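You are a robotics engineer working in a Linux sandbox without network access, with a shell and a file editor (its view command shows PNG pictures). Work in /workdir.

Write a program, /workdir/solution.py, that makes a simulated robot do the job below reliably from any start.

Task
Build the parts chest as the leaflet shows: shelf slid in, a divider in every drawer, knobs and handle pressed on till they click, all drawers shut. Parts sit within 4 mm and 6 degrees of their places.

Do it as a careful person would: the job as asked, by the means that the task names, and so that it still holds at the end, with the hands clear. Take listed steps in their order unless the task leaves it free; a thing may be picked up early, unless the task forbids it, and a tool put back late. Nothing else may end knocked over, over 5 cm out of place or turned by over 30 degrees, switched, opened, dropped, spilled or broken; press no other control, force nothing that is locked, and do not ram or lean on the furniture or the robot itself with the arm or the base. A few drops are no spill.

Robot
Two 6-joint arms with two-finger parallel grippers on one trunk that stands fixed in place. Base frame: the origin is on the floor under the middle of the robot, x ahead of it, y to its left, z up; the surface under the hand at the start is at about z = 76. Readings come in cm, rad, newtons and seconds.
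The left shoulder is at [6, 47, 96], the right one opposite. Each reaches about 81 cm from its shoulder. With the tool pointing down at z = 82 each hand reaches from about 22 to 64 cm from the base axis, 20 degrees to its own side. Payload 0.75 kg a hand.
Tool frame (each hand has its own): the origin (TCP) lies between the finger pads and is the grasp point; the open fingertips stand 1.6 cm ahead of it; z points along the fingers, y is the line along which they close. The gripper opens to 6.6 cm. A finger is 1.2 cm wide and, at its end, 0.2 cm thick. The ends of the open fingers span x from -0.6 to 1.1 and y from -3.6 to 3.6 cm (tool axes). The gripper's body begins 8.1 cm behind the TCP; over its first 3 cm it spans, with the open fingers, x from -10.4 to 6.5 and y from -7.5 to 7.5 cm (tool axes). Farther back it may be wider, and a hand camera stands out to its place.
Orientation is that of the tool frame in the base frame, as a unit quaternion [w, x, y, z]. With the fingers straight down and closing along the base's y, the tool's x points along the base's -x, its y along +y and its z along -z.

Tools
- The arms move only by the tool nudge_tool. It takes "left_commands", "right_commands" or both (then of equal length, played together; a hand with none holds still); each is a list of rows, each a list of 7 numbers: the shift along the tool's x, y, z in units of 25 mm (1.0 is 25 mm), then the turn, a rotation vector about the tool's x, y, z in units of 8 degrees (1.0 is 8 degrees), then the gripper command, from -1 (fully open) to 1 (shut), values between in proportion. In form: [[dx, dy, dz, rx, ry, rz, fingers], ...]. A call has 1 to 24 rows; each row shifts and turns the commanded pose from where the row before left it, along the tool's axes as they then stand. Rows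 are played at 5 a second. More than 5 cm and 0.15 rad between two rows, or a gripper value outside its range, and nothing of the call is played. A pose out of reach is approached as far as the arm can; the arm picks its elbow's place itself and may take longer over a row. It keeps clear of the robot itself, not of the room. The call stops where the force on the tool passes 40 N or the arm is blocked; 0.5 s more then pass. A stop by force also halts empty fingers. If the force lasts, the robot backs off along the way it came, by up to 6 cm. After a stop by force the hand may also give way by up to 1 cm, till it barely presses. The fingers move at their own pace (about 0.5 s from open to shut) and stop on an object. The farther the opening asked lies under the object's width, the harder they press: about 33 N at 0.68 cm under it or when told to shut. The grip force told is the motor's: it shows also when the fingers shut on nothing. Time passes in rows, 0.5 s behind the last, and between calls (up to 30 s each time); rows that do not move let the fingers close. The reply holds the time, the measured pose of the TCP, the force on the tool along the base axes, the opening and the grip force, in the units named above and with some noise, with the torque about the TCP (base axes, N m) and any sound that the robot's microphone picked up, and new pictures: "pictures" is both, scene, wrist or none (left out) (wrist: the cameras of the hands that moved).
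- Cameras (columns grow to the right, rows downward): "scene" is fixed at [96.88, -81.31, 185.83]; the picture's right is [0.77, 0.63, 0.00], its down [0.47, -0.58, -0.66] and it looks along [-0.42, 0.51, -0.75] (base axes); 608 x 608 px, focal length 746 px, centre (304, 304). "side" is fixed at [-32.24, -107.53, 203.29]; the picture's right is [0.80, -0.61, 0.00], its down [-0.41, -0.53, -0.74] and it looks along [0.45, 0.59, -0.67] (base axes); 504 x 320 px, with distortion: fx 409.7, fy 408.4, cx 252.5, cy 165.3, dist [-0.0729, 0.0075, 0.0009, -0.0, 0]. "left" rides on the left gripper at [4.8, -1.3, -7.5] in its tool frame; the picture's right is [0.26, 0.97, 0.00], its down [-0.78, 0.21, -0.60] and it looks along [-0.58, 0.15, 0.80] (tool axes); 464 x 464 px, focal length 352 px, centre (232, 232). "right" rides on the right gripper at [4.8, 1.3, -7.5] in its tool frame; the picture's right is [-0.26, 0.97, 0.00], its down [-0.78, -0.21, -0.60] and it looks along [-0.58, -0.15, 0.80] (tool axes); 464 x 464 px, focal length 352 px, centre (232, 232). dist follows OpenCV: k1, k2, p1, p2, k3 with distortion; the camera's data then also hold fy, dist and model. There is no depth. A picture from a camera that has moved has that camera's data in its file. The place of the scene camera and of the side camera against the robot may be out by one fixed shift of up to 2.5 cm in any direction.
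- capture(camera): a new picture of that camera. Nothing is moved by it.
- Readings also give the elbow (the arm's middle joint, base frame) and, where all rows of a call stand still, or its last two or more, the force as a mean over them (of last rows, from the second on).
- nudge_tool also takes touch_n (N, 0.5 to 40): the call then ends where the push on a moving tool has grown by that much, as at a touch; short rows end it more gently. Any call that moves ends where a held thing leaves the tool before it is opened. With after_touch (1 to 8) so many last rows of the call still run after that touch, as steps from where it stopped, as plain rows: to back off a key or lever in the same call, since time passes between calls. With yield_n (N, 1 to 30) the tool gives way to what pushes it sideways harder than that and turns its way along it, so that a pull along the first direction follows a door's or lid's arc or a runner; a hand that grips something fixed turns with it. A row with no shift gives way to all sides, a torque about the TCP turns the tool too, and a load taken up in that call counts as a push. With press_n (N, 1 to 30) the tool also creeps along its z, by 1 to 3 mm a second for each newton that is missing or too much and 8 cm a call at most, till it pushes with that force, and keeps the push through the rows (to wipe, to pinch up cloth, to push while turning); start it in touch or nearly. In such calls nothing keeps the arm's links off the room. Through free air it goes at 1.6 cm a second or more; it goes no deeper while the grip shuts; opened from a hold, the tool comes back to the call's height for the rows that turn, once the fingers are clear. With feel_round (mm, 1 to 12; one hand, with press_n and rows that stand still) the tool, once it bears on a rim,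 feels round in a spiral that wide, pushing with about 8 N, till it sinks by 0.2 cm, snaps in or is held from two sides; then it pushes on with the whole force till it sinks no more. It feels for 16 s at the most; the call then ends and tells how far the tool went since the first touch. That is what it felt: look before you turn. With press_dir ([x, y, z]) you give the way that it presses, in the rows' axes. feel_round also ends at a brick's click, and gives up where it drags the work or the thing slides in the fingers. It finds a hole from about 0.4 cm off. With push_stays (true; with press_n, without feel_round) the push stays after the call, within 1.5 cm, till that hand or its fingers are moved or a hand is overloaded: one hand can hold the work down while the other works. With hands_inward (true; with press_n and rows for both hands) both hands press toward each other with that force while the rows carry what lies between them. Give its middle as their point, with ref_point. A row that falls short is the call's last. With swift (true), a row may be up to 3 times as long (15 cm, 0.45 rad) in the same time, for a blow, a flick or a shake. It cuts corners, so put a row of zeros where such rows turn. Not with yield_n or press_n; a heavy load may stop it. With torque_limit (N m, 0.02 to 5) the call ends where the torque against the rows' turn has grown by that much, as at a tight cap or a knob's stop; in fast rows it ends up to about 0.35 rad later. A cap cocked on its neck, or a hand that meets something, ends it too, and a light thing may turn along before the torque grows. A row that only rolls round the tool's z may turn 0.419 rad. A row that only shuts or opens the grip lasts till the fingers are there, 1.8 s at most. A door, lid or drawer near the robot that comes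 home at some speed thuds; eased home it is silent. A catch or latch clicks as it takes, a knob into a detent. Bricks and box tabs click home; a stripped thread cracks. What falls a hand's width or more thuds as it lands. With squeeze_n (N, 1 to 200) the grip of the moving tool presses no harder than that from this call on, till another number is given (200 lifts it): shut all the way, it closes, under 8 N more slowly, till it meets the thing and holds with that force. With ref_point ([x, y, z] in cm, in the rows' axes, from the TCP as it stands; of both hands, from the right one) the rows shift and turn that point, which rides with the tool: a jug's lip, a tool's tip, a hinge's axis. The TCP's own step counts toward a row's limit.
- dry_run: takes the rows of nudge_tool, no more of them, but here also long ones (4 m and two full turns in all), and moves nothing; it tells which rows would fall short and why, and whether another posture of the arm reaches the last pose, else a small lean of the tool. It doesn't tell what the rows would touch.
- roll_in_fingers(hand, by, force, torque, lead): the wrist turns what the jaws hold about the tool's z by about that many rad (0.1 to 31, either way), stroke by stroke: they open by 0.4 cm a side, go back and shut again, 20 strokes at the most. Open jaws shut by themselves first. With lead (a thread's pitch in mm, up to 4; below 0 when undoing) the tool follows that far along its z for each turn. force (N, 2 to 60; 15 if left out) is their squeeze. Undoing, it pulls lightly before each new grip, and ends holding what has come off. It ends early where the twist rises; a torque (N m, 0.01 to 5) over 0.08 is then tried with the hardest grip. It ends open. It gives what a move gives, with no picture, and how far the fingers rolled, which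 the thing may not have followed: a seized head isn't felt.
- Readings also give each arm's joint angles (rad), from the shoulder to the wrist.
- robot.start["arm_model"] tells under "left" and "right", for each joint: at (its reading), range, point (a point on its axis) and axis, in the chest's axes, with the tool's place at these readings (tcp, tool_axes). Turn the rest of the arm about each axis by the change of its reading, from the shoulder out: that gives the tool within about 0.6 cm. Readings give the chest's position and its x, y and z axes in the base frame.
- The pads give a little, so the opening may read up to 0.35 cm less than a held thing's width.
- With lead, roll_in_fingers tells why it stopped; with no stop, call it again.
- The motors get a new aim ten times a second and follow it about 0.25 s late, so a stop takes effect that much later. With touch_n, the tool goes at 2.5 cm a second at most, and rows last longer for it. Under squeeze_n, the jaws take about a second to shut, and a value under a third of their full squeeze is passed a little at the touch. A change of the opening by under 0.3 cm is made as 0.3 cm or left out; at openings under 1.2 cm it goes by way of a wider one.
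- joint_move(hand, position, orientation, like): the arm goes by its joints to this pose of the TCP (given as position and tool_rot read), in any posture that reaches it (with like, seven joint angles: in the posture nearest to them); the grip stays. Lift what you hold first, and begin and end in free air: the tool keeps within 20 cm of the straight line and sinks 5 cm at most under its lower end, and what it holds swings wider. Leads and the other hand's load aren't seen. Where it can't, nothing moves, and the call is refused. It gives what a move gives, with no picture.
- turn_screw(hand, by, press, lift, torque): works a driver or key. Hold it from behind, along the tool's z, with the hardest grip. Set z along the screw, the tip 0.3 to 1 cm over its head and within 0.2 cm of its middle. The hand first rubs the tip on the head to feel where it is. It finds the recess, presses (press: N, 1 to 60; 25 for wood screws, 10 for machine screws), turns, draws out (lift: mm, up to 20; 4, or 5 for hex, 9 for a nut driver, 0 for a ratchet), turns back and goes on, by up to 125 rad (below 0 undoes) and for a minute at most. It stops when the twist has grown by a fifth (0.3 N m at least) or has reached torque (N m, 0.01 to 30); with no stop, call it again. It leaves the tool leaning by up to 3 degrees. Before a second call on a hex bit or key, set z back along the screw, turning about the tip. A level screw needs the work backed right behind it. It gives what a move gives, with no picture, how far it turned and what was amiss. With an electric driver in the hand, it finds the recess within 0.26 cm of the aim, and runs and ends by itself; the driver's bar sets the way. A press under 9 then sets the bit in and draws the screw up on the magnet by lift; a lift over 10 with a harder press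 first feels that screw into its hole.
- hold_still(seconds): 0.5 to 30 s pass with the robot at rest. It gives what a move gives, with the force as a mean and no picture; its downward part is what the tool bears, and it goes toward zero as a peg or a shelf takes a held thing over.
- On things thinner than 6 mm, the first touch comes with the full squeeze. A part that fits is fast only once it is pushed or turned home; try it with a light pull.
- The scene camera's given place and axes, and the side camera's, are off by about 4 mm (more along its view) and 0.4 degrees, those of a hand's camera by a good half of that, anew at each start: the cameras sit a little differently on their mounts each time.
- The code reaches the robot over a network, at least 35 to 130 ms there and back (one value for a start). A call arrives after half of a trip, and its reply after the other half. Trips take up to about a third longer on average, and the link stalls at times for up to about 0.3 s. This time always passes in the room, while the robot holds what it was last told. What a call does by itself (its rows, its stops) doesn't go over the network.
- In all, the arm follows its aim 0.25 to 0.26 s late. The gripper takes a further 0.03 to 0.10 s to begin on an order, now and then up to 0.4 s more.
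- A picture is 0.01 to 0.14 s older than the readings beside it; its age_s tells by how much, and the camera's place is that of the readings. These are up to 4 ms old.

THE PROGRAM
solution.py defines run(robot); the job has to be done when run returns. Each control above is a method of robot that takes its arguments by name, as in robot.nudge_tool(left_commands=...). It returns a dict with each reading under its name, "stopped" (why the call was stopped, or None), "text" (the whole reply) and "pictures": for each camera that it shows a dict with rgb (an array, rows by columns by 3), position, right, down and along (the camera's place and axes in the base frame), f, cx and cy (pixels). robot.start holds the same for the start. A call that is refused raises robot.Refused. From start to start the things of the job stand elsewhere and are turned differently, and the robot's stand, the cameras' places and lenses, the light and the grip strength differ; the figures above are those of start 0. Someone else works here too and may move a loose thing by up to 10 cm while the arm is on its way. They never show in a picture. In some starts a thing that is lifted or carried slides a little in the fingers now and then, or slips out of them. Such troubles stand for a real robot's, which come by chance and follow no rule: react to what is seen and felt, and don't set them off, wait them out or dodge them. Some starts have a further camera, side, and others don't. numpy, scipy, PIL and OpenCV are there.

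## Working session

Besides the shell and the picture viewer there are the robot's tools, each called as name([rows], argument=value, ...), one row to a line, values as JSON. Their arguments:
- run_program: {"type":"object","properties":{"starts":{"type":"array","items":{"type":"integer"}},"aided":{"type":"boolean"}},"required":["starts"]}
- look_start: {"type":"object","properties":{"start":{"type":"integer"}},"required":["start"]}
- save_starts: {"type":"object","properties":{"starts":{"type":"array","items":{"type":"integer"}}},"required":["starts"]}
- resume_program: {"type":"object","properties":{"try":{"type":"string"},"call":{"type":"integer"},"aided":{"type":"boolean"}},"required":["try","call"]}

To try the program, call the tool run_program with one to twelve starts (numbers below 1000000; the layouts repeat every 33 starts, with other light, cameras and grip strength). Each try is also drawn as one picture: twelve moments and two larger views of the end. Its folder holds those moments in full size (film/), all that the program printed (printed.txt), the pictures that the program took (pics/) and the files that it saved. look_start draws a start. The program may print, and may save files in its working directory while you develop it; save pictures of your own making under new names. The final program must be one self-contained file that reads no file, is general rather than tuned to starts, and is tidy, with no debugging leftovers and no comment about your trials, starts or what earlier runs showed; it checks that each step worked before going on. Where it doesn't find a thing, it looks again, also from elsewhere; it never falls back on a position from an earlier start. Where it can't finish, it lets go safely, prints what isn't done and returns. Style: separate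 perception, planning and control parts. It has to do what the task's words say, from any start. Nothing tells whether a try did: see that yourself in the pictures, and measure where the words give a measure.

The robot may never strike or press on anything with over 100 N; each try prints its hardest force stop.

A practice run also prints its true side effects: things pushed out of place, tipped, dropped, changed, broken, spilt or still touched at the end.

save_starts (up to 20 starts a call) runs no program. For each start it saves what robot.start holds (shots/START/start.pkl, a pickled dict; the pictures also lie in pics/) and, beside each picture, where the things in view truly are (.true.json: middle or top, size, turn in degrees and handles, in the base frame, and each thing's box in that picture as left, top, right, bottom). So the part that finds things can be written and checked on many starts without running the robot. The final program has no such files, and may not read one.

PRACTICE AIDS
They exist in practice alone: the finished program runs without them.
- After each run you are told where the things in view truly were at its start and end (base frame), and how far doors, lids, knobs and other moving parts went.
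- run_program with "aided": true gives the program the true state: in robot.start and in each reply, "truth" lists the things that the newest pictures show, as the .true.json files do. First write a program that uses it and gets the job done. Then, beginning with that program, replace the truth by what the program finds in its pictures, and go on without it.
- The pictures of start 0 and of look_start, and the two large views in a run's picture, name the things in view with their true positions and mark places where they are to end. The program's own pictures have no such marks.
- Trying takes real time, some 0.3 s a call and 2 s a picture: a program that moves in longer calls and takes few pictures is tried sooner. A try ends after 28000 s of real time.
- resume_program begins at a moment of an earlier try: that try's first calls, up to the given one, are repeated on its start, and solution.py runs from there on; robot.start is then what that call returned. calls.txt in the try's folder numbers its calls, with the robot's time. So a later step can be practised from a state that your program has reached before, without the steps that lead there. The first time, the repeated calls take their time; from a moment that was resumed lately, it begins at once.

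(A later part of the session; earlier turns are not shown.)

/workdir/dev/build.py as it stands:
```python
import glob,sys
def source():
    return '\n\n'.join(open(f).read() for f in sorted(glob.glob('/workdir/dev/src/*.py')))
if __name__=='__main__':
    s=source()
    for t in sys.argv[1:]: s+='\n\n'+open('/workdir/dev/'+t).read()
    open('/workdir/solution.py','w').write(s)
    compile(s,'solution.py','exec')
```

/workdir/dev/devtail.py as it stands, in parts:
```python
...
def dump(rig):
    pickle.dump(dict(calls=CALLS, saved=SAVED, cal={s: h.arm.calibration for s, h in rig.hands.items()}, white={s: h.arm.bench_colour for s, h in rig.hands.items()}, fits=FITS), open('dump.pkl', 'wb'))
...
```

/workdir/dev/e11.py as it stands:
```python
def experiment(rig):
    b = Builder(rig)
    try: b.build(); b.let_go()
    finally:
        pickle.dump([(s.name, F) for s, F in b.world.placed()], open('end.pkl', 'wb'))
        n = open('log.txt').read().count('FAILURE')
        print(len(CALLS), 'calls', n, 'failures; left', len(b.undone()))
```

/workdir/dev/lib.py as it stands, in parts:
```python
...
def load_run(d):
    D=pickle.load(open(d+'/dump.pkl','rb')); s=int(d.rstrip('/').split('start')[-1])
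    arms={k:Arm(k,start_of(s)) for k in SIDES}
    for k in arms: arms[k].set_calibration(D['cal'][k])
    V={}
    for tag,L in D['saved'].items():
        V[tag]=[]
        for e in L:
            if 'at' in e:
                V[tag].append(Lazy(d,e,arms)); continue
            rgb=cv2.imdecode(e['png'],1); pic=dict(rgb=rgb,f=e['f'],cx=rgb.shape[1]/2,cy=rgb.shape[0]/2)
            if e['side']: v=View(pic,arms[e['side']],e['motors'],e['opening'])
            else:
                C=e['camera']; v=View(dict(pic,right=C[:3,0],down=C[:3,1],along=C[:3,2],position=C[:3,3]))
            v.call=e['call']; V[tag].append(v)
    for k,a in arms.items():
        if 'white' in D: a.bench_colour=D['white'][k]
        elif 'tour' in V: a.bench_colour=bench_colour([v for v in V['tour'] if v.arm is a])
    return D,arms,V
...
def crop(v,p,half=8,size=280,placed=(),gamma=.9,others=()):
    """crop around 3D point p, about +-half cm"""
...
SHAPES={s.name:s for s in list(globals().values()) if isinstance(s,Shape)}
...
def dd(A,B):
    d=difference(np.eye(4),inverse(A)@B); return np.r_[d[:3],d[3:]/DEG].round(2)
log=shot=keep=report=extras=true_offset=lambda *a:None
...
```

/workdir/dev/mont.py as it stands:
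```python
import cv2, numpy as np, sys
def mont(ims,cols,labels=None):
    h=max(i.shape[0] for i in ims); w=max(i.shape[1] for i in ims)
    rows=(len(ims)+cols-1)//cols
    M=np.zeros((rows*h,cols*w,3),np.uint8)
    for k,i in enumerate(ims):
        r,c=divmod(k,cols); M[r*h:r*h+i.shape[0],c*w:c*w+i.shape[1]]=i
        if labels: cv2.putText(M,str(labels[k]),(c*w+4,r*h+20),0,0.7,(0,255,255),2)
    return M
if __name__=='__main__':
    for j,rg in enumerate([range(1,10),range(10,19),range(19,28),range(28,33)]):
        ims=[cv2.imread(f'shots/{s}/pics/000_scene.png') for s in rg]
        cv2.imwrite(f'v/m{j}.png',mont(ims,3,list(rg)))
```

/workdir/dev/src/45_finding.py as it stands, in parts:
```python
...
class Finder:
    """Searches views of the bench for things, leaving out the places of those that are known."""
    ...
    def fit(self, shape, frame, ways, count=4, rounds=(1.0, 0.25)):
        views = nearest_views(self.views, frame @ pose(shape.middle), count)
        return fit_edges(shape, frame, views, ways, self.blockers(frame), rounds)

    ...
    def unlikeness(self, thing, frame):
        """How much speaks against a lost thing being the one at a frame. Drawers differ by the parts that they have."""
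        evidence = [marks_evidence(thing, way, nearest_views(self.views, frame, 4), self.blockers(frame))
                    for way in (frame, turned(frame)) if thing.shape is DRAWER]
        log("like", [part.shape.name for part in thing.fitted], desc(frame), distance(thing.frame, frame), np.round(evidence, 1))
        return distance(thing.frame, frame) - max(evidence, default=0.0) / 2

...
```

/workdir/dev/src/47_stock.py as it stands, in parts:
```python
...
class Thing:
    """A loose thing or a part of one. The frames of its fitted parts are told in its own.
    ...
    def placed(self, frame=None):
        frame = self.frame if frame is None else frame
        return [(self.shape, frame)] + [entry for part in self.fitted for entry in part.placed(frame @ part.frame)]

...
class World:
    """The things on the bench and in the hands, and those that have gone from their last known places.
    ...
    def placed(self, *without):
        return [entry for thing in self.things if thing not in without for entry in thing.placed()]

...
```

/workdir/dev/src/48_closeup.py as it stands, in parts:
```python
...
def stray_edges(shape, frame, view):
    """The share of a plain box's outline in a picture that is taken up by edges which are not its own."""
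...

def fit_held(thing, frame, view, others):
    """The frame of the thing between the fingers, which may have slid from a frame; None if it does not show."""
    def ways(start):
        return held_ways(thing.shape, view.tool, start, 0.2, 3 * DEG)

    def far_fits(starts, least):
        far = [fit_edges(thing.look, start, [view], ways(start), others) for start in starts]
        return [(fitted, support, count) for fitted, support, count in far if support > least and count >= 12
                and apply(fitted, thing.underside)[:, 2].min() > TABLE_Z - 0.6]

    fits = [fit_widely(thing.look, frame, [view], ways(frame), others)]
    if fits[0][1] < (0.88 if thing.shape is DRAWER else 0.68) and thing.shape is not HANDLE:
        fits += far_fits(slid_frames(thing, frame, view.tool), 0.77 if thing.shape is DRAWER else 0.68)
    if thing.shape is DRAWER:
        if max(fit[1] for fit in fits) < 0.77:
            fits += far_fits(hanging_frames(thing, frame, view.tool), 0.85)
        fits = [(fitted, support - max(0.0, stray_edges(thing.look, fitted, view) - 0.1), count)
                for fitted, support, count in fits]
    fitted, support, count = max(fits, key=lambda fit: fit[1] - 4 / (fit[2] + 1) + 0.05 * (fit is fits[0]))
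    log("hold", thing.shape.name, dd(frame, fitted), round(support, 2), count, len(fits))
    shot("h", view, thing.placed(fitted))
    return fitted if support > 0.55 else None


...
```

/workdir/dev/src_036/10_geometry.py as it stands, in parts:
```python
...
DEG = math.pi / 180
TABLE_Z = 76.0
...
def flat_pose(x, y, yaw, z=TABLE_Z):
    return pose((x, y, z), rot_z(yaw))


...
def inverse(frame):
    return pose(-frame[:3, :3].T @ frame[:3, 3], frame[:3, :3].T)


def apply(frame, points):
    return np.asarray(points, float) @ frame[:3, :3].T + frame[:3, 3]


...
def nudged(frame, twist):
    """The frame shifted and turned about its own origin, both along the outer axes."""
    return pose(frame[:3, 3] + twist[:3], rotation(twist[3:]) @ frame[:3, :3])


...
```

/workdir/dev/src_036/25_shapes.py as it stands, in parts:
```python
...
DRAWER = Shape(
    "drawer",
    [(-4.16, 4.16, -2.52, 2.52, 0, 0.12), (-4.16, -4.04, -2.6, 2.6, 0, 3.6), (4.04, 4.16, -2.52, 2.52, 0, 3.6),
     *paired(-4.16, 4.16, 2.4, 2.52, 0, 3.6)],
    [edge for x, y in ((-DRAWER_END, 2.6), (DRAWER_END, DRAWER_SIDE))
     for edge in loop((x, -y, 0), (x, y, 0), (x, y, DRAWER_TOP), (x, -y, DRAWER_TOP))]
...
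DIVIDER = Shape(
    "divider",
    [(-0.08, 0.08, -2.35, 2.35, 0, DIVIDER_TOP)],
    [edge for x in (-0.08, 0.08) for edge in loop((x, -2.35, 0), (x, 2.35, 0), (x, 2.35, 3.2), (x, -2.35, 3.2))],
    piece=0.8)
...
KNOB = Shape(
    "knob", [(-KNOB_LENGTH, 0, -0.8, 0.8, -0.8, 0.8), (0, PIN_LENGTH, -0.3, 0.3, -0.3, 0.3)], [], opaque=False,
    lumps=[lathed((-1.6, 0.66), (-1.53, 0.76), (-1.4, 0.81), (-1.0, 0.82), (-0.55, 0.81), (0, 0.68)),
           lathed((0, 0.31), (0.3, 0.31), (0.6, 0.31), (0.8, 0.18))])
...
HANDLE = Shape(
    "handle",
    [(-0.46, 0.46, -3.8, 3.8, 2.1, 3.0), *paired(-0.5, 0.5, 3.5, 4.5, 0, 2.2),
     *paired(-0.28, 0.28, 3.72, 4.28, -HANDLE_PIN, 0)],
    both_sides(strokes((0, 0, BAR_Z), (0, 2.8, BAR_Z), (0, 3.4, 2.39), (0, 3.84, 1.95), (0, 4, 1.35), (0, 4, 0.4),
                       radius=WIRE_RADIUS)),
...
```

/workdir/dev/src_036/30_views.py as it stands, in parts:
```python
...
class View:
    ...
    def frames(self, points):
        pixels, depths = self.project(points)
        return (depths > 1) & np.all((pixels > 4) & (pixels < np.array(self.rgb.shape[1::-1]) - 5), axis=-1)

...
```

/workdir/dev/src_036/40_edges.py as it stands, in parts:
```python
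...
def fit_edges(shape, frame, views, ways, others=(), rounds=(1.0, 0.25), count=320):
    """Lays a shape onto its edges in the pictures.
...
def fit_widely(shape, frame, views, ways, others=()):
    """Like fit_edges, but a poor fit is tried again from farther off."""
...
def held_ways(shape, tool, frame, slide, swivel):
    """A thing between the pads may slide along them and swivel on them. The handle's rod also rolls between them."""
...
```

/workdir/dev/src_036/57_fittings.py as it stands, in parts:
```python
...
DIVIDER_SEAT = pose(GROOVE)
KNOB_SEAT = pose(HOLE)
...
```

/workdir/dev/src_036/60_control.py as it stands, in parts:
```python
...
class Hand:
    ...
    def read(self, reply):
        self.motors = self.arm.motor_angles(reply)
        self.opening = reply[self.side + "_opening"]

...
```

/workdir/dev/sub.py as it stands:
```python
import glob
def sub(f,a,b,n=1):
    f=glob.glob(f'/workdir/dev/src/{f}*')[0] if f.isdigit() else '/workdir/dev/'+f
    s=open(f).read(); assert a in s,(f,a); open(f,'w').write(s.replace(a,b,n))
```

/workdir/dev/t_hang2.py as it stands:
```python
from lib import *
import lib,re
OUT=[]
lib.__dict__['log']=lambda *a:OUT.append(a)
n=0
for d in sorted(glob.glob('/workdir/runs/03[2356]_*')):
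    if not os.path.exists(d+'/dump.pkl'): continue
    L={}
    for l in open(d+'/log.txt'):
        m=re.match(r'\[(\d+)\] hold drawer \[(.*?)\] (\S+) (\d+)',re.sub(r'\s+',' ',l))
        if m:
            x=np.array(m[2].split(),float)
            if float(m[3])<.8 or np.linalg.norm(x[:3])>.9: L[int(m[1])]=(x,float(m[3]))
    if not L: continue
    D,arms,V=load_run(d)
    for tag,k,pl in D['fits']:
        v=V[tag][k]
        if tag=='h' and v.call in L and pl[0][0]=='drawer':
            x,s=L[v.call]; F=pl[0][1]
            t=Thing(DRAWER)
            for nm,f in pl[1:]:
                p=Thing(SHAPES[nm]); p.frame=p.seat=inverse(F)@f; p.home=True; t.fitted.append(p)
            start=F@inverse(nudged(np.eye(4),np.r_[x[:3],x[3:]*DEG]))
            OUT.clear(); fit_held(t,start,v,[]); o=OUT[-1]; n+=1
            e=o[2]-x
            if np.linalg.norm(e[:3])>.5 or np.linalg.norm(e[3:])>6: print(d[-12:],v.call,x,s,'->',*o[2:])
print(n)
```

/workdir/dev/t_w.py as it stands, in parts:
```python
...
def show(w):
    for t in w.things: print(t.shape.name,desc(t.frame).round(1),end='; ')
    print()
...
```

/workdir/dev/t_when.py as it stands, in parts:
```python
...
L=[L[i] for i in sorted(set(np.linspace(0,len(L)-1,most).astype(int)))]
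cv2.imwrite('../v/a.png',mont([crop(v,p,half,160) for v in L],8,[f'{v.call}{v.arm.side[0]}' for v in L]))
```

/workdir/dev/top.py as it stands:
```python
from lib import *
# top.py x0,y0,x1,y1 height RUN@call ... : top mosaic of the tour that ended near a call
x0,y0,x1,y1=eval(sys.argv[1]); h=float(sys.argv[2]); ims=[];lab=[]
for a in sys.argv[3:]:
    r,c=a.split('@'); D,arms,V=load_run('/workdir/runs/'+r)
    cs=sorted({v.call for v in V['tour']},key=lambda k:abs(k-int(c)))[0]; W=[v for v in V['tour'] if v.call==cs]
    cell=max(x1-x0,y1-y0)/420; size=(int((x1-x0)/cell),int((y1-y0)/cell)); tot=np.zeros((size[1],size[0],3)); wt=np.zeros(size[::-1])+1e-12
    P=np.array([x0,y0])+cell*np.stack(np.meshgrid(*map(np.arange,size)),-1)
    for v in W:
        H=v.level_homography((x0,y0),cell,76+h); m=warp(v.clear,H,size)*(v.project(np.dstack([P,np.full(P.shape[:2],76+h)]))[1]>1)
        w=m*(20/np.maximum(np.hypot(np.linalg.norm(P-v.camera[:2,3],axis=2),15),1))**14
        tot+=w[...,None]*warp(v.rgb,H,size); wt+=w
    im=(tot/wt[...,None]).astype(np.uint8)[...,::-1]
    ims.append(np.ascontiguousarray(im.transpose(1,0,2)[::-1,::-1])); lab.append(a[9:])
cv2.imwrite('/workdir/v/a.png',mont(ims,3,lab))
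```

```bash
cd /workdir/dev; cat > t_hang3.py <<'EOF'
from lib import *
import lib,re
n=0
ims=[];lab=[]
for d in sorted(glob.glob('/workdir/runs/03[2356]_*')):
    if not os.path.exists(d+'/dump.pkl'): continue
    L={}
    for l in open(d+'/log.txt'):
        m=re.match(r'\[(\d+)\] hold drawer \[(.*?)\] (\S+) (\d+)',re.sub(r'\s+',' ',l))
        if m:
            x=np.array(m[2].split(),float)
            if np.linalg.norm(x[:3])>.75 or abs(x[4])>7: L[int(m[1])]=(x,float(m[3]))
    if not L: continue
    D,arms,V=load_run(d)
    for tag,k,pl in D['fits']:
        v=V[tag][k]
        if tag=='h' and v.call in L and pl[0][0]=='drawer':
            x,s=L[v.call]; F=pl[0][1]
            t=Thing(DRAWER)
            for nm,f in pl[1:]:
                p=Thing(SHAPES[nm]); p.frame=p.seat=inverse(F)@f; p.home=True; t.fitted.append(p)
            start=F@inverse(nudged(np.eye(4),np.r_[x[:3],x[3:]*DEG]))
            w=held_ways(DRAWER,v.tool,start,.2,3*DEG)
            a=fit_edges(t.look,start,[v],w,[]); b=fit_widely(t.look,start,[v],w,[]); c=fit_edges(t.look,F,[v],w,[])
            print(len(ims),d[-3:],v.call,x[[0,2,4]],s,*['| %s %.2f %d st%.2f'%(dd(start,f[0])[[0,2,4]],f[1],f[2],stray_edges(t.look,f[0],v)) for f in (a,b,c)])
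            ims.append(crop(v,apply(F,DRAWER.middle),6.5,230,t.placed(F))); lab.append(len(lab))
cv2.imwrite('../v/a.png',mont(ims,8,lab))
EOF
python3 t_hang3.py
```

```text
0 273 421 [-0.18 -1.89  0.17] 0.84 | [-0.28 -0.43  4.6 ] 0.37 85 st0.14 | [ 0.71 -0.85  3.92] 0.46 87 st0.13 | [-0.12 -1.93  0.08] 0.80 84 st0.04
1 274 392 [-0.3  -0.46  8.37] 0.88 | [-0.31 -0.46  8.51] 0.92 93 st0.06 | [-0.31 -0.46  8.46] 0.91 93 st0.06 | [-0.35 -0.44  8.81] 0.88 93 st0.06
2 275 958 [ 0.46 -0.2  -8.25] 0.9 | [-0.27 -0.04  0.29] 0.73 81 st0.02 | [-0.08 -0.09  0.9 ] 0.84 81 st0.05 | [ 0.47 -0.2  -8.24] 0.90 68 st0.08
3 275 963 [-0.85 -0.61 -2.98] 0.92 | [ 0.05 -0.03 -0.94] 0.73 38 st0.09 | [-0.85 -0.6  -2.88] 0.91 72 st0.01 | [-0.86 -0.61 -2.92] 0.94 74 st0.01
4 275 1173 [ 0.41 -0.19 -9.46] 0.82 | [ 0.03 -0.02 -0.54] 0.84 81 st0.05 | [ 0.03 -0.02 -0.53] 0.85 81 st0.05 | [ 0.47 -0.18 -9.56] 0.82 76 st0.08
5 276 336 [-1.2  -1.06 15.67] 0.79 | [ 0.18  0.2  -1.43] 0.75 60 st0.07 | [ 0.18  0.2  -1.41] 0.75 60 st0.07 | [-1.18 -1.04 15.5 ] 0.79 76 st0.07
6 276 824 [ 0.32 -0.15 -7.22] 0.84 | [-0.05 -0.01  0.41] 0.84 81 st0.03 | [-0.05 -0.    0.42] 0.84 81 st0.03 | [ 0.35 -0.15 -7.29] 0.83 77 st0.08
7 276 830 [-0.47 -0.59 -3.29] 0.92 | [ 0.06 -0.08 -0.41] 0.85 77 st0.08 | [ 0.06 -0.08 -0.46] 0.85 77 st0.08 | [-0.58 -0.6  -3.28] 0.94 65 st0.02
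8 276 1349 [ 0.16 -0.16 -8.26] 0.87 | [-0.24 -0.04 -0.57] 0.85 81 st0.04 | [-0.24 -0.04 -0.6 ] 0.85 81 st0.04 | [  0.3   -0.59 -10.82] 0.85 77 st0.03
9 279 467 [-0.09 -1.19  1.01] 0.85 | [-0.13 -0.69  0.57] 0.85 34 st0.18 | [-0.08 -1.2   1.21] 0.91 40 st0.17 | [-0.09 -1.19  0.93] 0.92 40 st0.17
10 279 829 [  0.51  -0.61 -10.58] 0.92 | [ 0.3  -0.27 -4.66] 0.69 77 st0.02 | [  0.42  -0.66 -10.35] 0.97 65 st0.02 | [  0.33  -0.69 -10.37] 0.89 65 st0.02
11 311 740 [  0.7   -0.84 -12.16] 0.88 | [0.06 0.01 0.15] 0.82 81 st0.05 | [0.06 0.01 0.14] 0.82 81 st0.05 | [  0.78  -0.82 -12.18] 0.82 65 st0.11
12 311 760 [-0.89 -0.03 -0.11] 0.89 | [ 0.06 -0.03 -0.11] 0.80 65 st0.05 | [-0.89 -0.03 -0.13] 0.89 64 st0.01 | [-0.9  -0.03 -0.11] 0.88 64 st0.01
13 315 1139 [  0.61  -0.68 -12.04] 0.85 | [0.06 0.03 0.11] 0.79 81 st0.04 | [0.05 0.03 0.13] 0.79 81 st0.04 | [  0.63  -0.68 -12.05] 0.85 77 st0.04
14 315 1157 [-0.82  0.01  0.15] 0.91 | [0.07 0.01 0.06] 0.81 77 st0.04 | [-0.76  0.02  0.08] 0.92 77 st0.01 | [-0.82  0.01  0.13] 0.91 76 st0.01
15 318 247 [-1.12 -1.02 14.88] 0.82 | [ 0.01 -0.01  0.19] 0.77 61 st0.09 | [ 0.01 -0.01  0.21] 0.76 61 st0.09 | [-1.09 -1.02 14.26] 0.82 76 st0.09
16 321 370 [-0.17 -1.64  9.37] 0.9 | [ 0.02 -0.25 -3.8 ] 0.40 103 st0.08 | [-0.17 -1.65  9.45] 0.90 94 st0.02 | [-0.15 -1.63  9.12] 0.88 94 st0.02
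17 325 1735 [ 0.3  -1.83 -0.02] 0.92 | [ 0.27 -0.21 -4.22] 0.63 80 st0.22 | [ 0.28 -0.22 -4.03] 0.62 80 st0.22 | [ 0.3  -1.83 -0.02] 0.91 80 st0.05
18 326 333 [ 0.13 -1.24 -3.19] 0.9 | [-0.12 -0.65 -3.08] 0.55 49 st0.21 | [ 0.13 -1.24 -3.24] 0.98 47 st0.17 | [ 0.22 -1.32 -4.  ] 0.98 47 st0.18
19 327 551 [-0.1  -1.76 -0.44] 0.91 | [ 0.3  -0.26 -4.63] 0.59 65 st0.17 | [ 0.28 -0.03 -8.59] 0.85 65 st0.22 | [-0.1  -1.76 -0.44] 0.91 73 st0.06
20 414 353 [ -0.14  -1.02 -12.25] 0.89 | [-0.06 -0.04 -0.19] 0.61 81 st0.01 | [ -0.13  -1.02 -12.24] 0.90 59 st0.01 | [ -0.17  -1.03 -12.25] 0.92 60 st0.01
21 414 843 [  0.41  -0.84 -12.22] 0.81 | [-0.16 -0.05 -0.74] 0.58 81 st0.02 | [  1.27  -0.66 -12.27] 0.77 56 st0.07 | [  0.54  -0.81 -12.23] 0.83 65 st0.06
22 414 865 [-0.8  -0.04 -0.2 ] 0.9 | [ 0.03 -0.04 -0.17] 0.83 65 st0.05 | [ 0.03 -0.03 -0.23] 0.84 65 st0.05 | [-0.81 -0.04 -0.2 ] 0.90 65 st0.02
23 414 1025 [  1.1   -0.74 -11.97] 0.8 | [-0.27 -0.07 -0.75] 0.59 81 st0.02 | [  0.96  -0.74 -12.52] 0.68 51 st0.07 | [  1.21  -0.71 -11.99] 0.81 56 st0.06
24 414 1106 [  1.05  -0.65 -12.55] 0.81 | [-0.26  0.01 -0.64] 0.55 81 st0.02 | [  0.89  -0.68 -12.51] 0.85 54 st0.07 | [  0.79  -0.71 -12.55] 0.82 51 st0.07
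25 414 1271 [  0.57  -0.72 -12.18] 0.81 | [-0.23  0.03 -0.59] 0.56 81 st0.02 | [  0.42  -0.75 -12.16] 0.78 51 st0.06 | [  0.65  -0.7  -12.12] 0.82 64 st0.06
26 414 1275 [-0.93 -0.04 -0.13] 0.89 | [ 0.16 -0.04 -0.15] 0.81 65 st0.08 | [-0.93 -0.04 -0.15] 0.88 64 st0.03 | [-0.91 -0.04 -0.11] 0.88 64 st0.03
27 414 1351 [  1.09  -0.7  -12.33] 0.81 | [-0.01 -0.01 -0.63] 0.55 81 st0.02 | [  1.1   -0.7  -12.35] 0.81 52 st0.06 | [  1.09  -0.7  -12.33] 0.81 51 st0.06
28 414 1539 [  0.83  -0.75 -12.31] 0.81 | [-0.15 -0.02 -0.53] 0.58 81 st0.02 | [  0.88  -0.74 -12.34] 0.75 52 st0.06 | [  0.82  -0.76 -12.3 ] 0.81 55 st0.06
29 414 1625 [  0.78  -0.9  -13.37] 0.84 | [-0.13 -0.08 -0.49] 0.60 81 st0.02 | [  0.06  -1.06 -13.38] 0.87 53 st0.04 | [  0.8   -0.9  -13.36] 0.86 65 st0.06
30 414 1629 [-0.98 -0.06 -0.38] 0.9 | [ 0.06 -0.06 -0.25] 0.85 64 st0.07 | [ 0.04 -0.06 -0.25] 0.85 65 st0.07 | [-0.97 -0.06 -0.38] 0.90 65 st0.03
31 414 1707 [  1.1   -0.75 -12.47] 0.8 | [ 0.01 -0.05 -0.67] 0.59 81 st0.02 | [  1.02  -0.77 -12.47] 0.79 56 st0.06 | [  1.1   -0.75 -12.47] 0.80 51 st0.06
32 414 1826 [ -0.1   -1.01 -12.93] 0.87 | [-0.23 -0.1  -1.2 ] 0.58 81 st0.02 | [  0.82  -0.8  -12.98] 0.78 50 st0.07 | [ -0.22  -1.04 -12.92] 0.89 55 st0.02
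33 415 817 [  0.38  -0.76 -11.45] 0.88 | [ 0.42 -0.36 -6.99] 0.78 77 st0.03 | [  0.39  -0.76 -11.42] 0.88 65 st0.02 | [  0.32  -0.77 -11.42] 0.88 65 st0.02
34 415 947 [ 0.36 -0.4  -7.1 ] 0.82 | [ 0.36 -0.4  -7.11] 0.82 77 st0.02 | [ 0.36 -0.4  -7.08] 0.83 77 st0.02 | [ 0.36 -0.4  -7.12] 0.85 77 st0.02
35 417 265 [-1.06 -0.97 13.31] 0.8 | [-0.02  0.01  0.31] 0.74 59 st0.14 | [-0.02  0.01  0.28] 0.74 59 st0.14 | [-1.04 -0.96 13.09] 0.83 75 st0.13
36 423 504 [ 0.19 -0.61 -0.37] 0.85 | [ 0.    0.06 -0.1 ] 0.78 19 st0.14 | [-0.2   0.7   0.36] 0.94 16 st0.14 | [ 0.2  -0.61 -0.63] 0.84 20 st0.14
37 425 1005 [  0.57  -1.26 -12.22] 0.91 | [-0.03 -0.45 -5.68] 0.46 77 st0.09 | [-0.47  0.38 -3.38] 0.71 65 st0.13 | [  0.62  -1.24 -12.51] 0.93 65 st0.02
38 428 246 [ 0.08 -1.85 -0.01] 0.85 | [ 0.22 -0.04 -4.49] 0.55 67 st0.21 | [ 0.07 -1.83  0.15] 0.93 66 st0.17 | [ 0.08 -1.85 -0.01] 0.92 66 st0.17
39 429 1006 [  1.1   -1.87 -16.49] 0.75 | [ 0.33 -0.1  -6.18] 0.35 65 st0.05 | [-0.14 -0.25 -6.81] 0.41 60 st0.05 | [  1.18  -1.84 -16.48] 0.76 57 st0.00
40 429 1086 [ 1.22  0.05 -1.41] 0.99 | [ 0.3   0.03 -2.35] 0.60 93 st0.13 | [ 1.21  0.05 -1.38] 0.84 93 st0.09 | [ 1.22  0.05 -1.4 ] 0.84 93 st0.09
41 429 1162 [  0.89  -0.8  -12.97] 0.88 | [ 0.22 -0.21 -3.54] 0.75 79 st0.02 | [ 0.29 -0.2  -3.71] 0.81 79 st0.02 | [  0.93  -0.79 -12.95] 0.87 65 st0.04
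42 430 302 [-1.16 -1.   15.09] 0.8 | [0.02 0.06 0.22] 0.75 61 st0.06 | [0.02 0.05 0.25] 0.75 61 st0.06 | [-1.13 -0.98 14.59] 0.80 76 st0.06
43 431 936 [ 0.18 -0.25 -7.48] 0.86 | [-0.   -0.03  0.04] 0.85 81 st0.04 | [ 0.16 -0.25 -7.47] 0.85 76 st0.07 | [ 0.4  -0.2  -8.29] 0.66 31 st0.07
44 432 216 [-0.01 -0.84 -0.27] 0.97 | [-0.03 -0.78  0.93] 0.84 47 st0.10 | [-0.01 -0.84 -0.33] 0.97 44 st0.09 | [ 0.03 -0.88 -0.91] 1.00 44 st0.09
45 432 237 [-0.29 -1.42 10.16] 0.93 | [ 0.01 -0.45  3.72] 0.53 73 st0.10 | [-0.44 -0.57  0.78] 0.78 73 st0.08 | [-0.3  -1.42 10.18] 0.92 73 st0.01
46 432 1123 [  1.48  -1.94 -18.7 ] 0.73 | [-0.38  0.16  2.72] 0.37 81 st0.14 | [-0.28  0.01  5.55] 0.46 85 st0.11 | [  1.51  -1.93 -18.68] 0.72 64 st0.01
47 432 1336 [-0.   -1.72 -0.15] 0.89 | [-0.08 -0.06 -3.32] 0.50 83 st0.19 | [ 0.24 -1.65 -0.39] 0.84 96 st0.08 | [-0.04 -1.74  0.41] 0.89 96 st0.05
48 432 1548 [  0.8   -0.8  -11.54] 0.82 | [ 0.13 -0.03 -0.17] 0.79 81 st0.01 | [ 0.06 -0.05 -0.12] 0.74 81 st0.01 | [  0.88  -0.78 -11.58] 0.83 65 st0.04
49 432 1565 [-0.79  0.02  0.  ] 0.92 | [0.05 0.02 0.08] 0.85 65 st0.04 | [0.05 0.01 0.07] 0.85 65 st0.04 | [-0.82  0.02  0.07] 0.94 65 st0.02
50 433 236 [-0.3  -1.58  1.81] 0.88 | [ 0.08  0.14 -3.69] 0.51 93 st0.18 | [0.71 0.83 7.4 ] 0.79 83 st0.36 | [-0.3  -1.57  1.69] 0.84 92 st0.02
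51 433 664 [ 0.33 -0.34 -7.67] 0.84 | [ 0.22 -0.13 -5.92] 0.77 76 st0.04 | [-0.12 -0.43 -8.13] 0.90 65 st0.01 | [ 0.42 -0.33 -7.66] 0.82 76 st0.03
52 435 194 [ 0.35 -0.18 -8.59] 0.94 | [-0.12 -0.06  0.89] 0.85 81 st0.06 | [ 0.35 -0.18 -8.6 ] 0.94 74 st0.08 | [ 0.34 -0.18 -8.59] 0.92 76 st0.08
53 435 197 [-0.83 -0.63 -3.11] 0.94 | [-0.06 -0.02 -0.04] 0.85 76 st0.09 | [-0.06 -0.02 -0.04] 0.85 76 st0.09 | [-0.84 -0.63 -3.09] 0.94 76 st0.02
54 435 912 [-0.76  0.01  0.02] 0.91 | [0.02 0.   0.06] 0.83 77 st0.04 | [-0.8  -0.    0.05] 0.93 77 st0.02 | [-0.81  0.01  0.06] 0.91 77 st0.02
```

View /workdir/v/a.png

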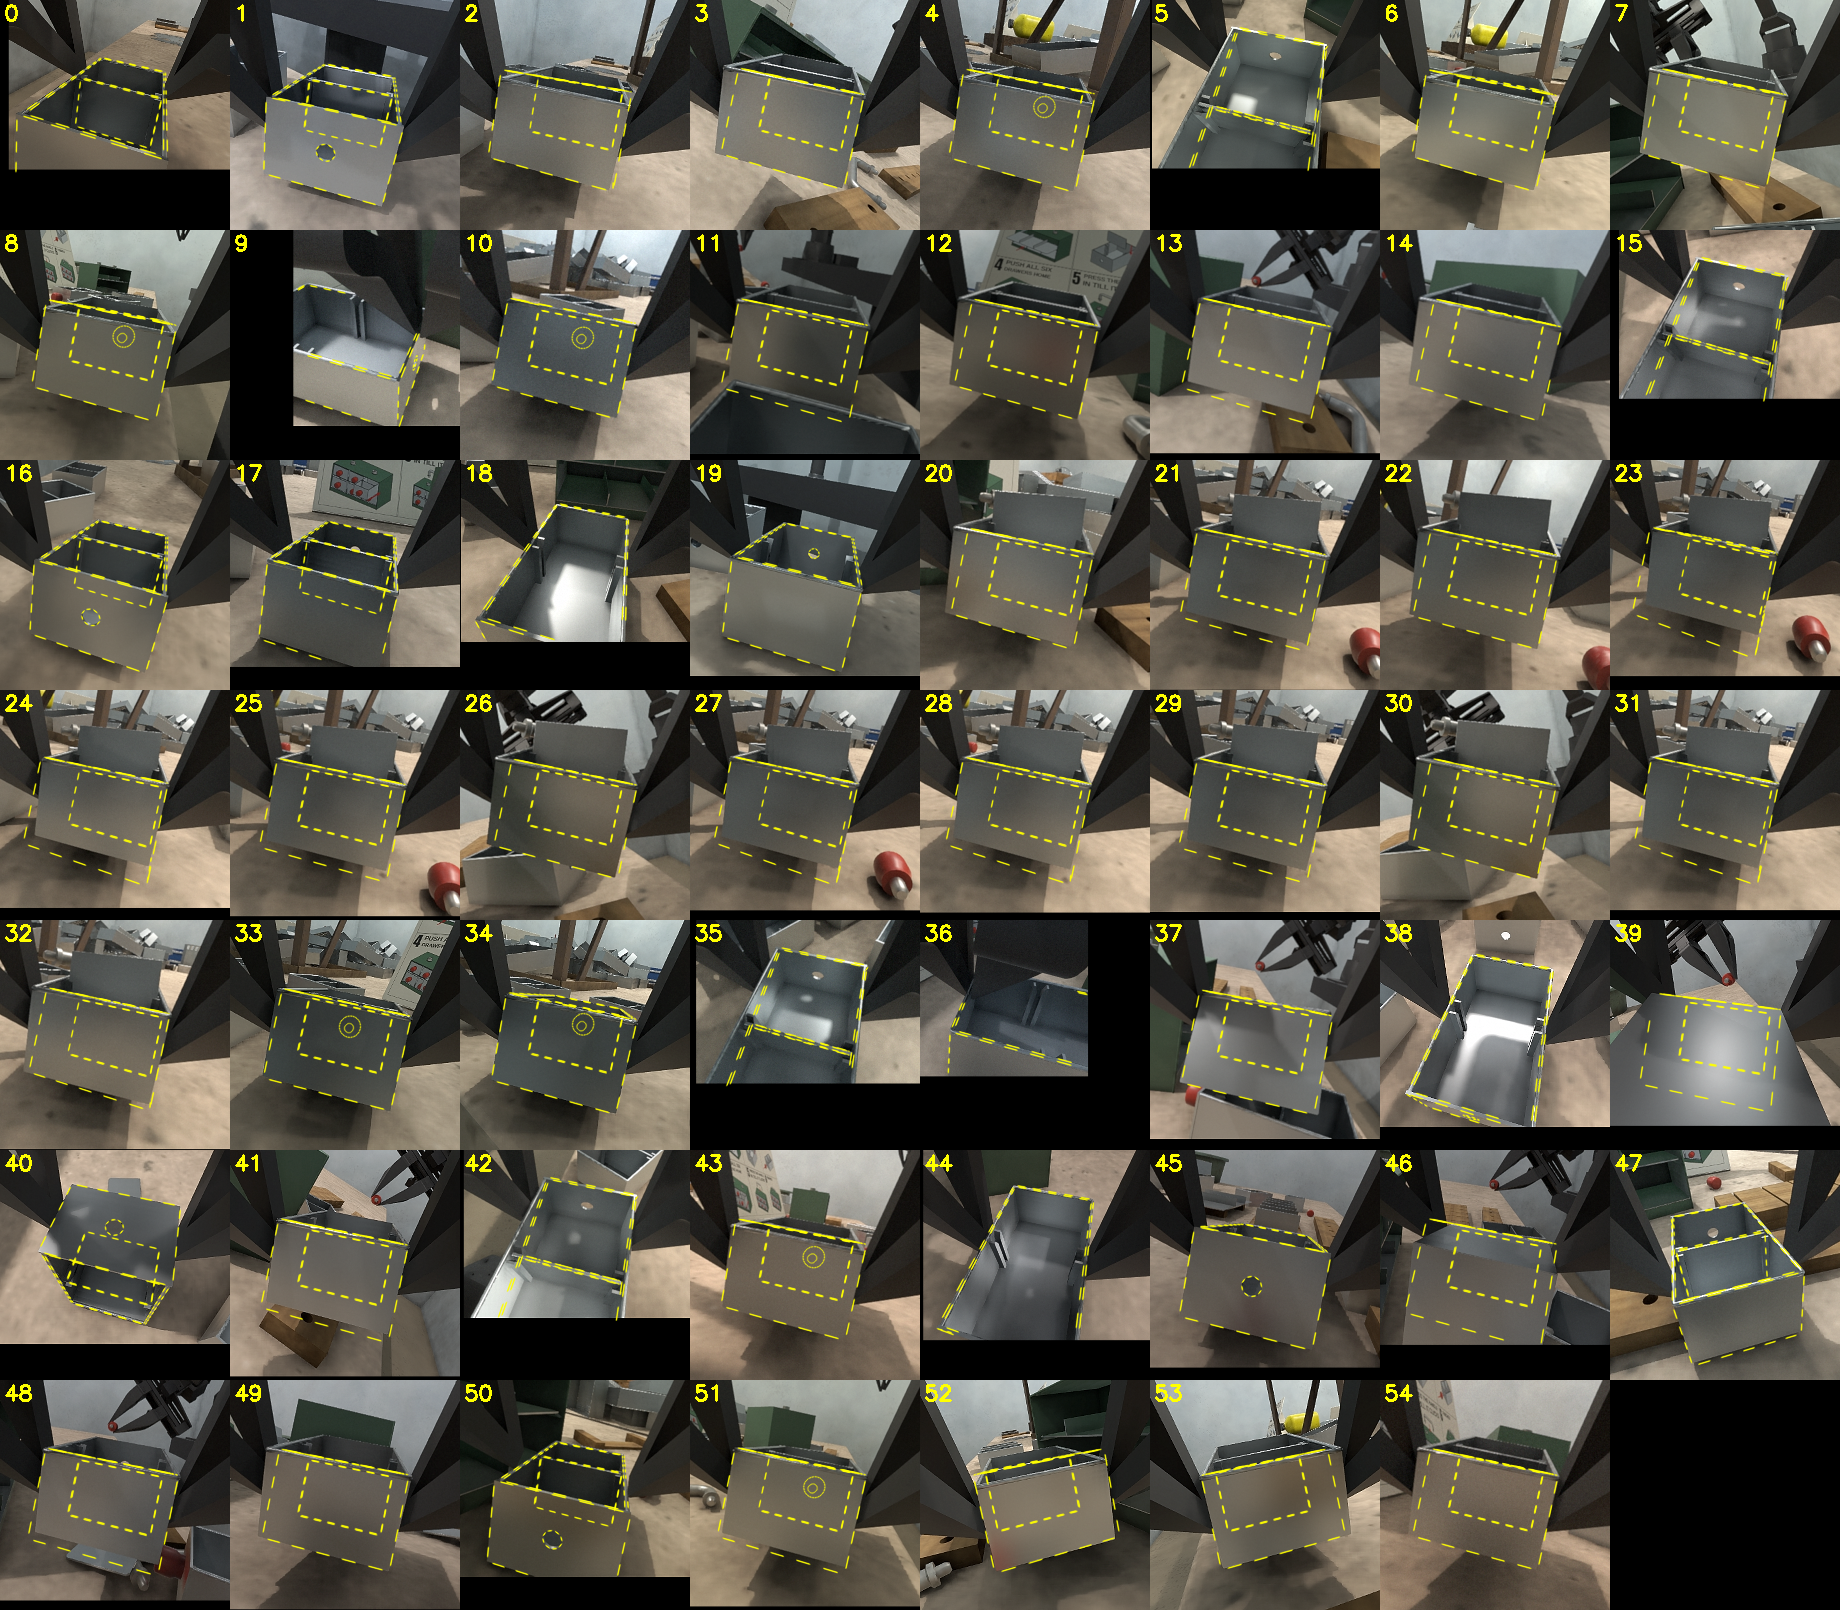

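```bash
cd /workdir/dev; python3 - <<'EOF'
import re
p='src/48_closeup.py'; s=open(p).read()
a=s.index('def fit_held'); b=s.index('    fitted, support, count = max(fits')
s=s[:a]+'''def fit_held(thing, frame, view, others):
    """The frame of the thing between the fingers, which may have slid from a frame; None if it does not show.

    A drawer's end looks alike in many poses, so a fair fit near the frame is not given up for a better one.
    """
    def fit_from(start, method=fit_edges):
        ways = held_ways(thing.shape, view.tool, start, 0.2, 3 * DEG)
        fitted, support, count = method(thing.look, start, [view], ways, others)
        stray = stray_edges(thing.look, fitted, view) if thing.shape is DRAWER else 0.0
        return fitted, support - max(0.0, stray - 0.1), count

    def far_fits(frames, least_support, least_count):
        return [fit for fit in map(fit_from, frames(thing, frame, view.tool))
                if fit[1] > least_support and fit[2] >= least_count
                and apply(fit[0], thing.underside)[:, 2].min() > TABLE_Z - 0.6]

    fits = [fit_from(frame, fit_edges if thing.shape is DRAWER else fit_widely)]
    if thing.shape is DRAWER and fits[0][1] < 0.7:
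        fits = [fit_from(frame, fit_widely)] + far_fits(slid_frames, 0.76, 12) + far_fits(hanging_frames, 0.85, 20)
    elif thing.shape is not HANDLE and fits[0][1] < 0.68:
        fits += far_fits(slid_frames, 0.68, 0)
'''+s[b:]
open(p,'w').write(s)
EOF
python3 t_hang2.py; cat /tmp/s0
```

```text
032_start275 963 [-0.85 -0.16 -0.61 -1.64 -2.98  1.68] 0.92 -> [ 0.05 -0.1  -0.03 -1.   -0.99  0.6 ] 0.71 36 1
032_start276 336 [-1.2   0.11 -1.06 -1.36 15.67  1.05] 0.79 -> [ 0.19  0.02  0.2  -0.42 -1.46  0.97] 0.74 60 1
033_start311 740 [  0.7    0.05  -0.84   0.15 -12.16   0.1 ] 0.88 -> [ 0.06  0.09  0.01  0.4   0.15 -0.29] 0.82 81 1
033_start315 1139 [  0.61  -0.01  -0.68  -0.08 -12.04   0.01] 0.85 -> [ 0.06  0.04  0.03  0.06  0.12 -0.48] 0.79 81 1
033_start318 247 [-1.12  0.02 -1.02 -0.79 14.88 -0.27] 0.82 -> [ 0.01 -0.02 -0.01 -0.48  0.19 -0.51] 0.77 61 1
035_start414 1025 [  1.1    0.38  -0.74   0.49 -11.97  -7.21] 0.8 -> [  0.57   0.    -0.83   0.18 -12.47  -0.26] 0.82 64 2
035_start414 1106 [  1.05   0.38  -0.65   0.8  -12.55  -6.54] 0.81 -> [ -0.26   0.32  -0.93   0.67 -12.53  -3.12] 0.89 57 2
035_start414 1271 [  0.57   0.02  -0.72   0.3  -12.18  -0.  ] 0.81 -> [  0.83   0.41  -0.67   0.82 -12.18  -6.27] 0.77 51 2
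035_start414 1275 [-0.93  0.09 -0.04 -0.21 -0.13  0.7 ] 0.89 -> [ 0.17 -0.04 -0.03 -0.14 -0.16  0.39] 0.8 65 1
035_start414 1629 [-0.98 -0.01 -0.06 -0.26 -0.38  0.54] 0.9 -> [ 0.06  0.01 -0.06 -0.11 -0.25 -0.2 ] 0.85 64 1
035_start417 262 [-0.01 -0.02 -0.1   0.22  0.32 -0.73] 0.7 -> [-1.09  0.05 -1.06 -0.16 14.01 -0.31] 0.78 69 2
035_start417 265 [-1.06  0.05 -0.97 -0.53 13.31  0.5 ] 0.8 -> [-0.02  0.    0.01 -0.3   0.31  0.35] 0.71 59 1
035_start423 504 [ 0.19 -0.9  -0.61 -2.85 -0.37  0.56] 0.85 -> [ 0.   -0.37  0.06 -2.84 -0.11  0.28] 0.74 19 1
036_start429 1006 [  1.1    0.15  -1.87   5.32 -16.49   0.52] 0.75 -> [ 0.52  0.1  -0.28  0.95 -9.03 -0.14] 0.4 64 1
036_start429 1162 [  0.89  -0.04  -0.8    0.36 -12.97   0.22] 0.88 -> [ 0.28 -0.14 -0.2  -0.12 -3.71  1.44] 0.79 79 1
036_start430 302 [-1.16  0.07 -1.   -1.34 15.09  0.87] 0.8 -> [ 0.02  0.04  0.05 -0.28  0.23  0.43] 0.75 61 1
036_start432 493 [ 0.01  0.44  0.05  3.7   0.12 -1.33] 0.78 -> [-0.03 -0.32 -0.02 -4.51  1.33 -0.08] 0.78 31 1
036_start432 1123 [  1.48   0.09  -1.94   2.14 -18.7   -0.37] 0.73 -> [  5.52   0.09  -2.01   0.41 -93.88  -1.15] 0.91 24 3
036_start432 1548 [  0.8   -0.06  -0.8   -0.08 -11.54   0.25] 0.82 -> [ 0.07 -0.1  -0.05 -0.22 -0.18  1.27] 0.75 81 1
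036_start435 197 [-0.83  0.04 -0.63  0.01 -3.11 -2.06] 0.94 -> [-0.06  0.05 -0.02  0.19 -0.04 -0.65] 0.85 76 1
418
0 cas2 she1 dra40 div6 kno7 han2 92s 925 ok room5 way0 lifts 2,2 H[11, 15, 5, 3, 12] E[0, 0]  
2 she1 dra24 div6 kno10 cas2 han2 58s 763 ok room1 way0 lifts 2,2 H[5, 6, 18, 0, 1] E[0, 1]  
4 han2 cas2 she1 dra24 div6 kno9 57s 742 ok room1 way0 lifts 2,2 H[0, 7, 8, 9, 6] E[0, 0]  
6 cas3 kno8 she1 div6 dra25 han1 46s 754 ok room0 way1 lifts 6,2,2 H[5, 7, 8, 6, 5] E[0, 0]  
8 dra31 cas4 she1 div6 kno10 han1 72s 895 ok room0 way3 lifts 2,2,2,2 H[6, 13, 2, 7, 9] E[0, 0]  
10 cas2 kno11 she1 dra24 div6 han2 64s 792 ok room1 way1 lifts 2,2 H[0, 15, 10, 2, 3] E[0, 1]  
12 she1 han2 dra24 div6 kno9 cas1 50s 738 ok room1 way0 lifts 2 H[4, 8, 15, 0, 3] E[1, 3]  
14 she1 dra26 div6 kno7 han2 cas1 57s 772 ok room1 way0 lifts 2 H[1, 12, 17, 0, 2] E[0, 1]  
```

```bash
cd /workdir/dev; cat > t_id.py <<'EOF'
from lib import *
import lib
lib.__dict__['log']=lambda *a:print('    ',*a)
D,arms,V=load_run('/workdir/runs/036_start425')
vs=[v for v in V['tour'] if 1040<v.call<1082]; print(len(vs))
w=World(); w.edge=35
f=Finder(vs,w)
def mk(*parts):
    t=Thing(DRAWER)
    for s,seat in parts:
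        p=Thing(s); p.frame=p.seat=seat; p.home=True; t.fitted.append(p)
    return t
for F in (flat_pose(43.38,8,160.04*DEG),flat_pose(43.21,2.41,-20.3*DEG)):
    for t in (mk(),mk((DIVIDER,DIVIDER_SEAT)),mk((DIVIDER,DIVIDER_SEAT),(KNOB,KNOB_SEAT))):
        t.frame=F; f.unlikeness(t,F)
print(optimize.linear_sum_assignment(np.reshape([],(3,0))),optimize.linear_sum_assignment(np.reshape([],(0,2))))
EOF
python3 t_id.py; python3 top.py 35,-5,55,18 2 036_start425@1075; cat /tmp/s0 | tail -n +9
```

```text
24
     like [] [ 43.38   8.    76.   160.04   0.  ] 0.0 [13.9 -1.4]
     like ['divider'] [ 43.38   8.    76.   160.04   0.  ] 0.0 [45.7 -2.1]
     like ['divider', 'knob'] [ 43.38   8.    76.   160.04   0.  ] 0.0 [59.9 -8.2]
     like [] [ 43.21   2.41  76.   -20.3    0.  ] 0.0 [18.3  1.2]
     like ['divider'] [ 43.21   2.41  76.   -20.3    0.  ] 0.0 [49.4 -4. ]
     like ['divider', 'knob'] [ 43.21   2.41  76.   -20.3    0.  ] 0.0 [ 46.5 -12.7]
(array([], dtype=int64), array([], dtype=int64)) (array([], dtype=int64), array([], dtype=int64))
```

View /workdir/v/a.png

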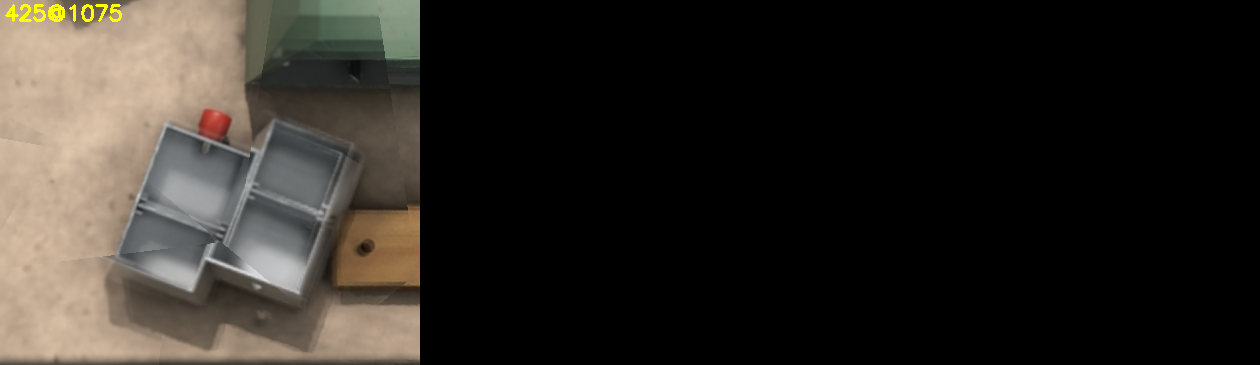

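```bash
cd /workdir/dev; cat > ed.py <<'EOF'
from sub import sub
sub('45','max(evidence, default=0.0) / 2','max(evidence, default=0.0)')
EOF
python3 ed.py; python3 final.py /tmp/fin.py; python3 build.py devtail.py e11.py; cp -r src src_037; cat /tmp/s0 | tail -n +9; df -h /workdir | tail -1
```

```text
unused local worth {'relief'}
unused []
undefined set()
lines 3475 over 120: 1 max 121
/dev/vda        252G   43G   39G  53% /
```

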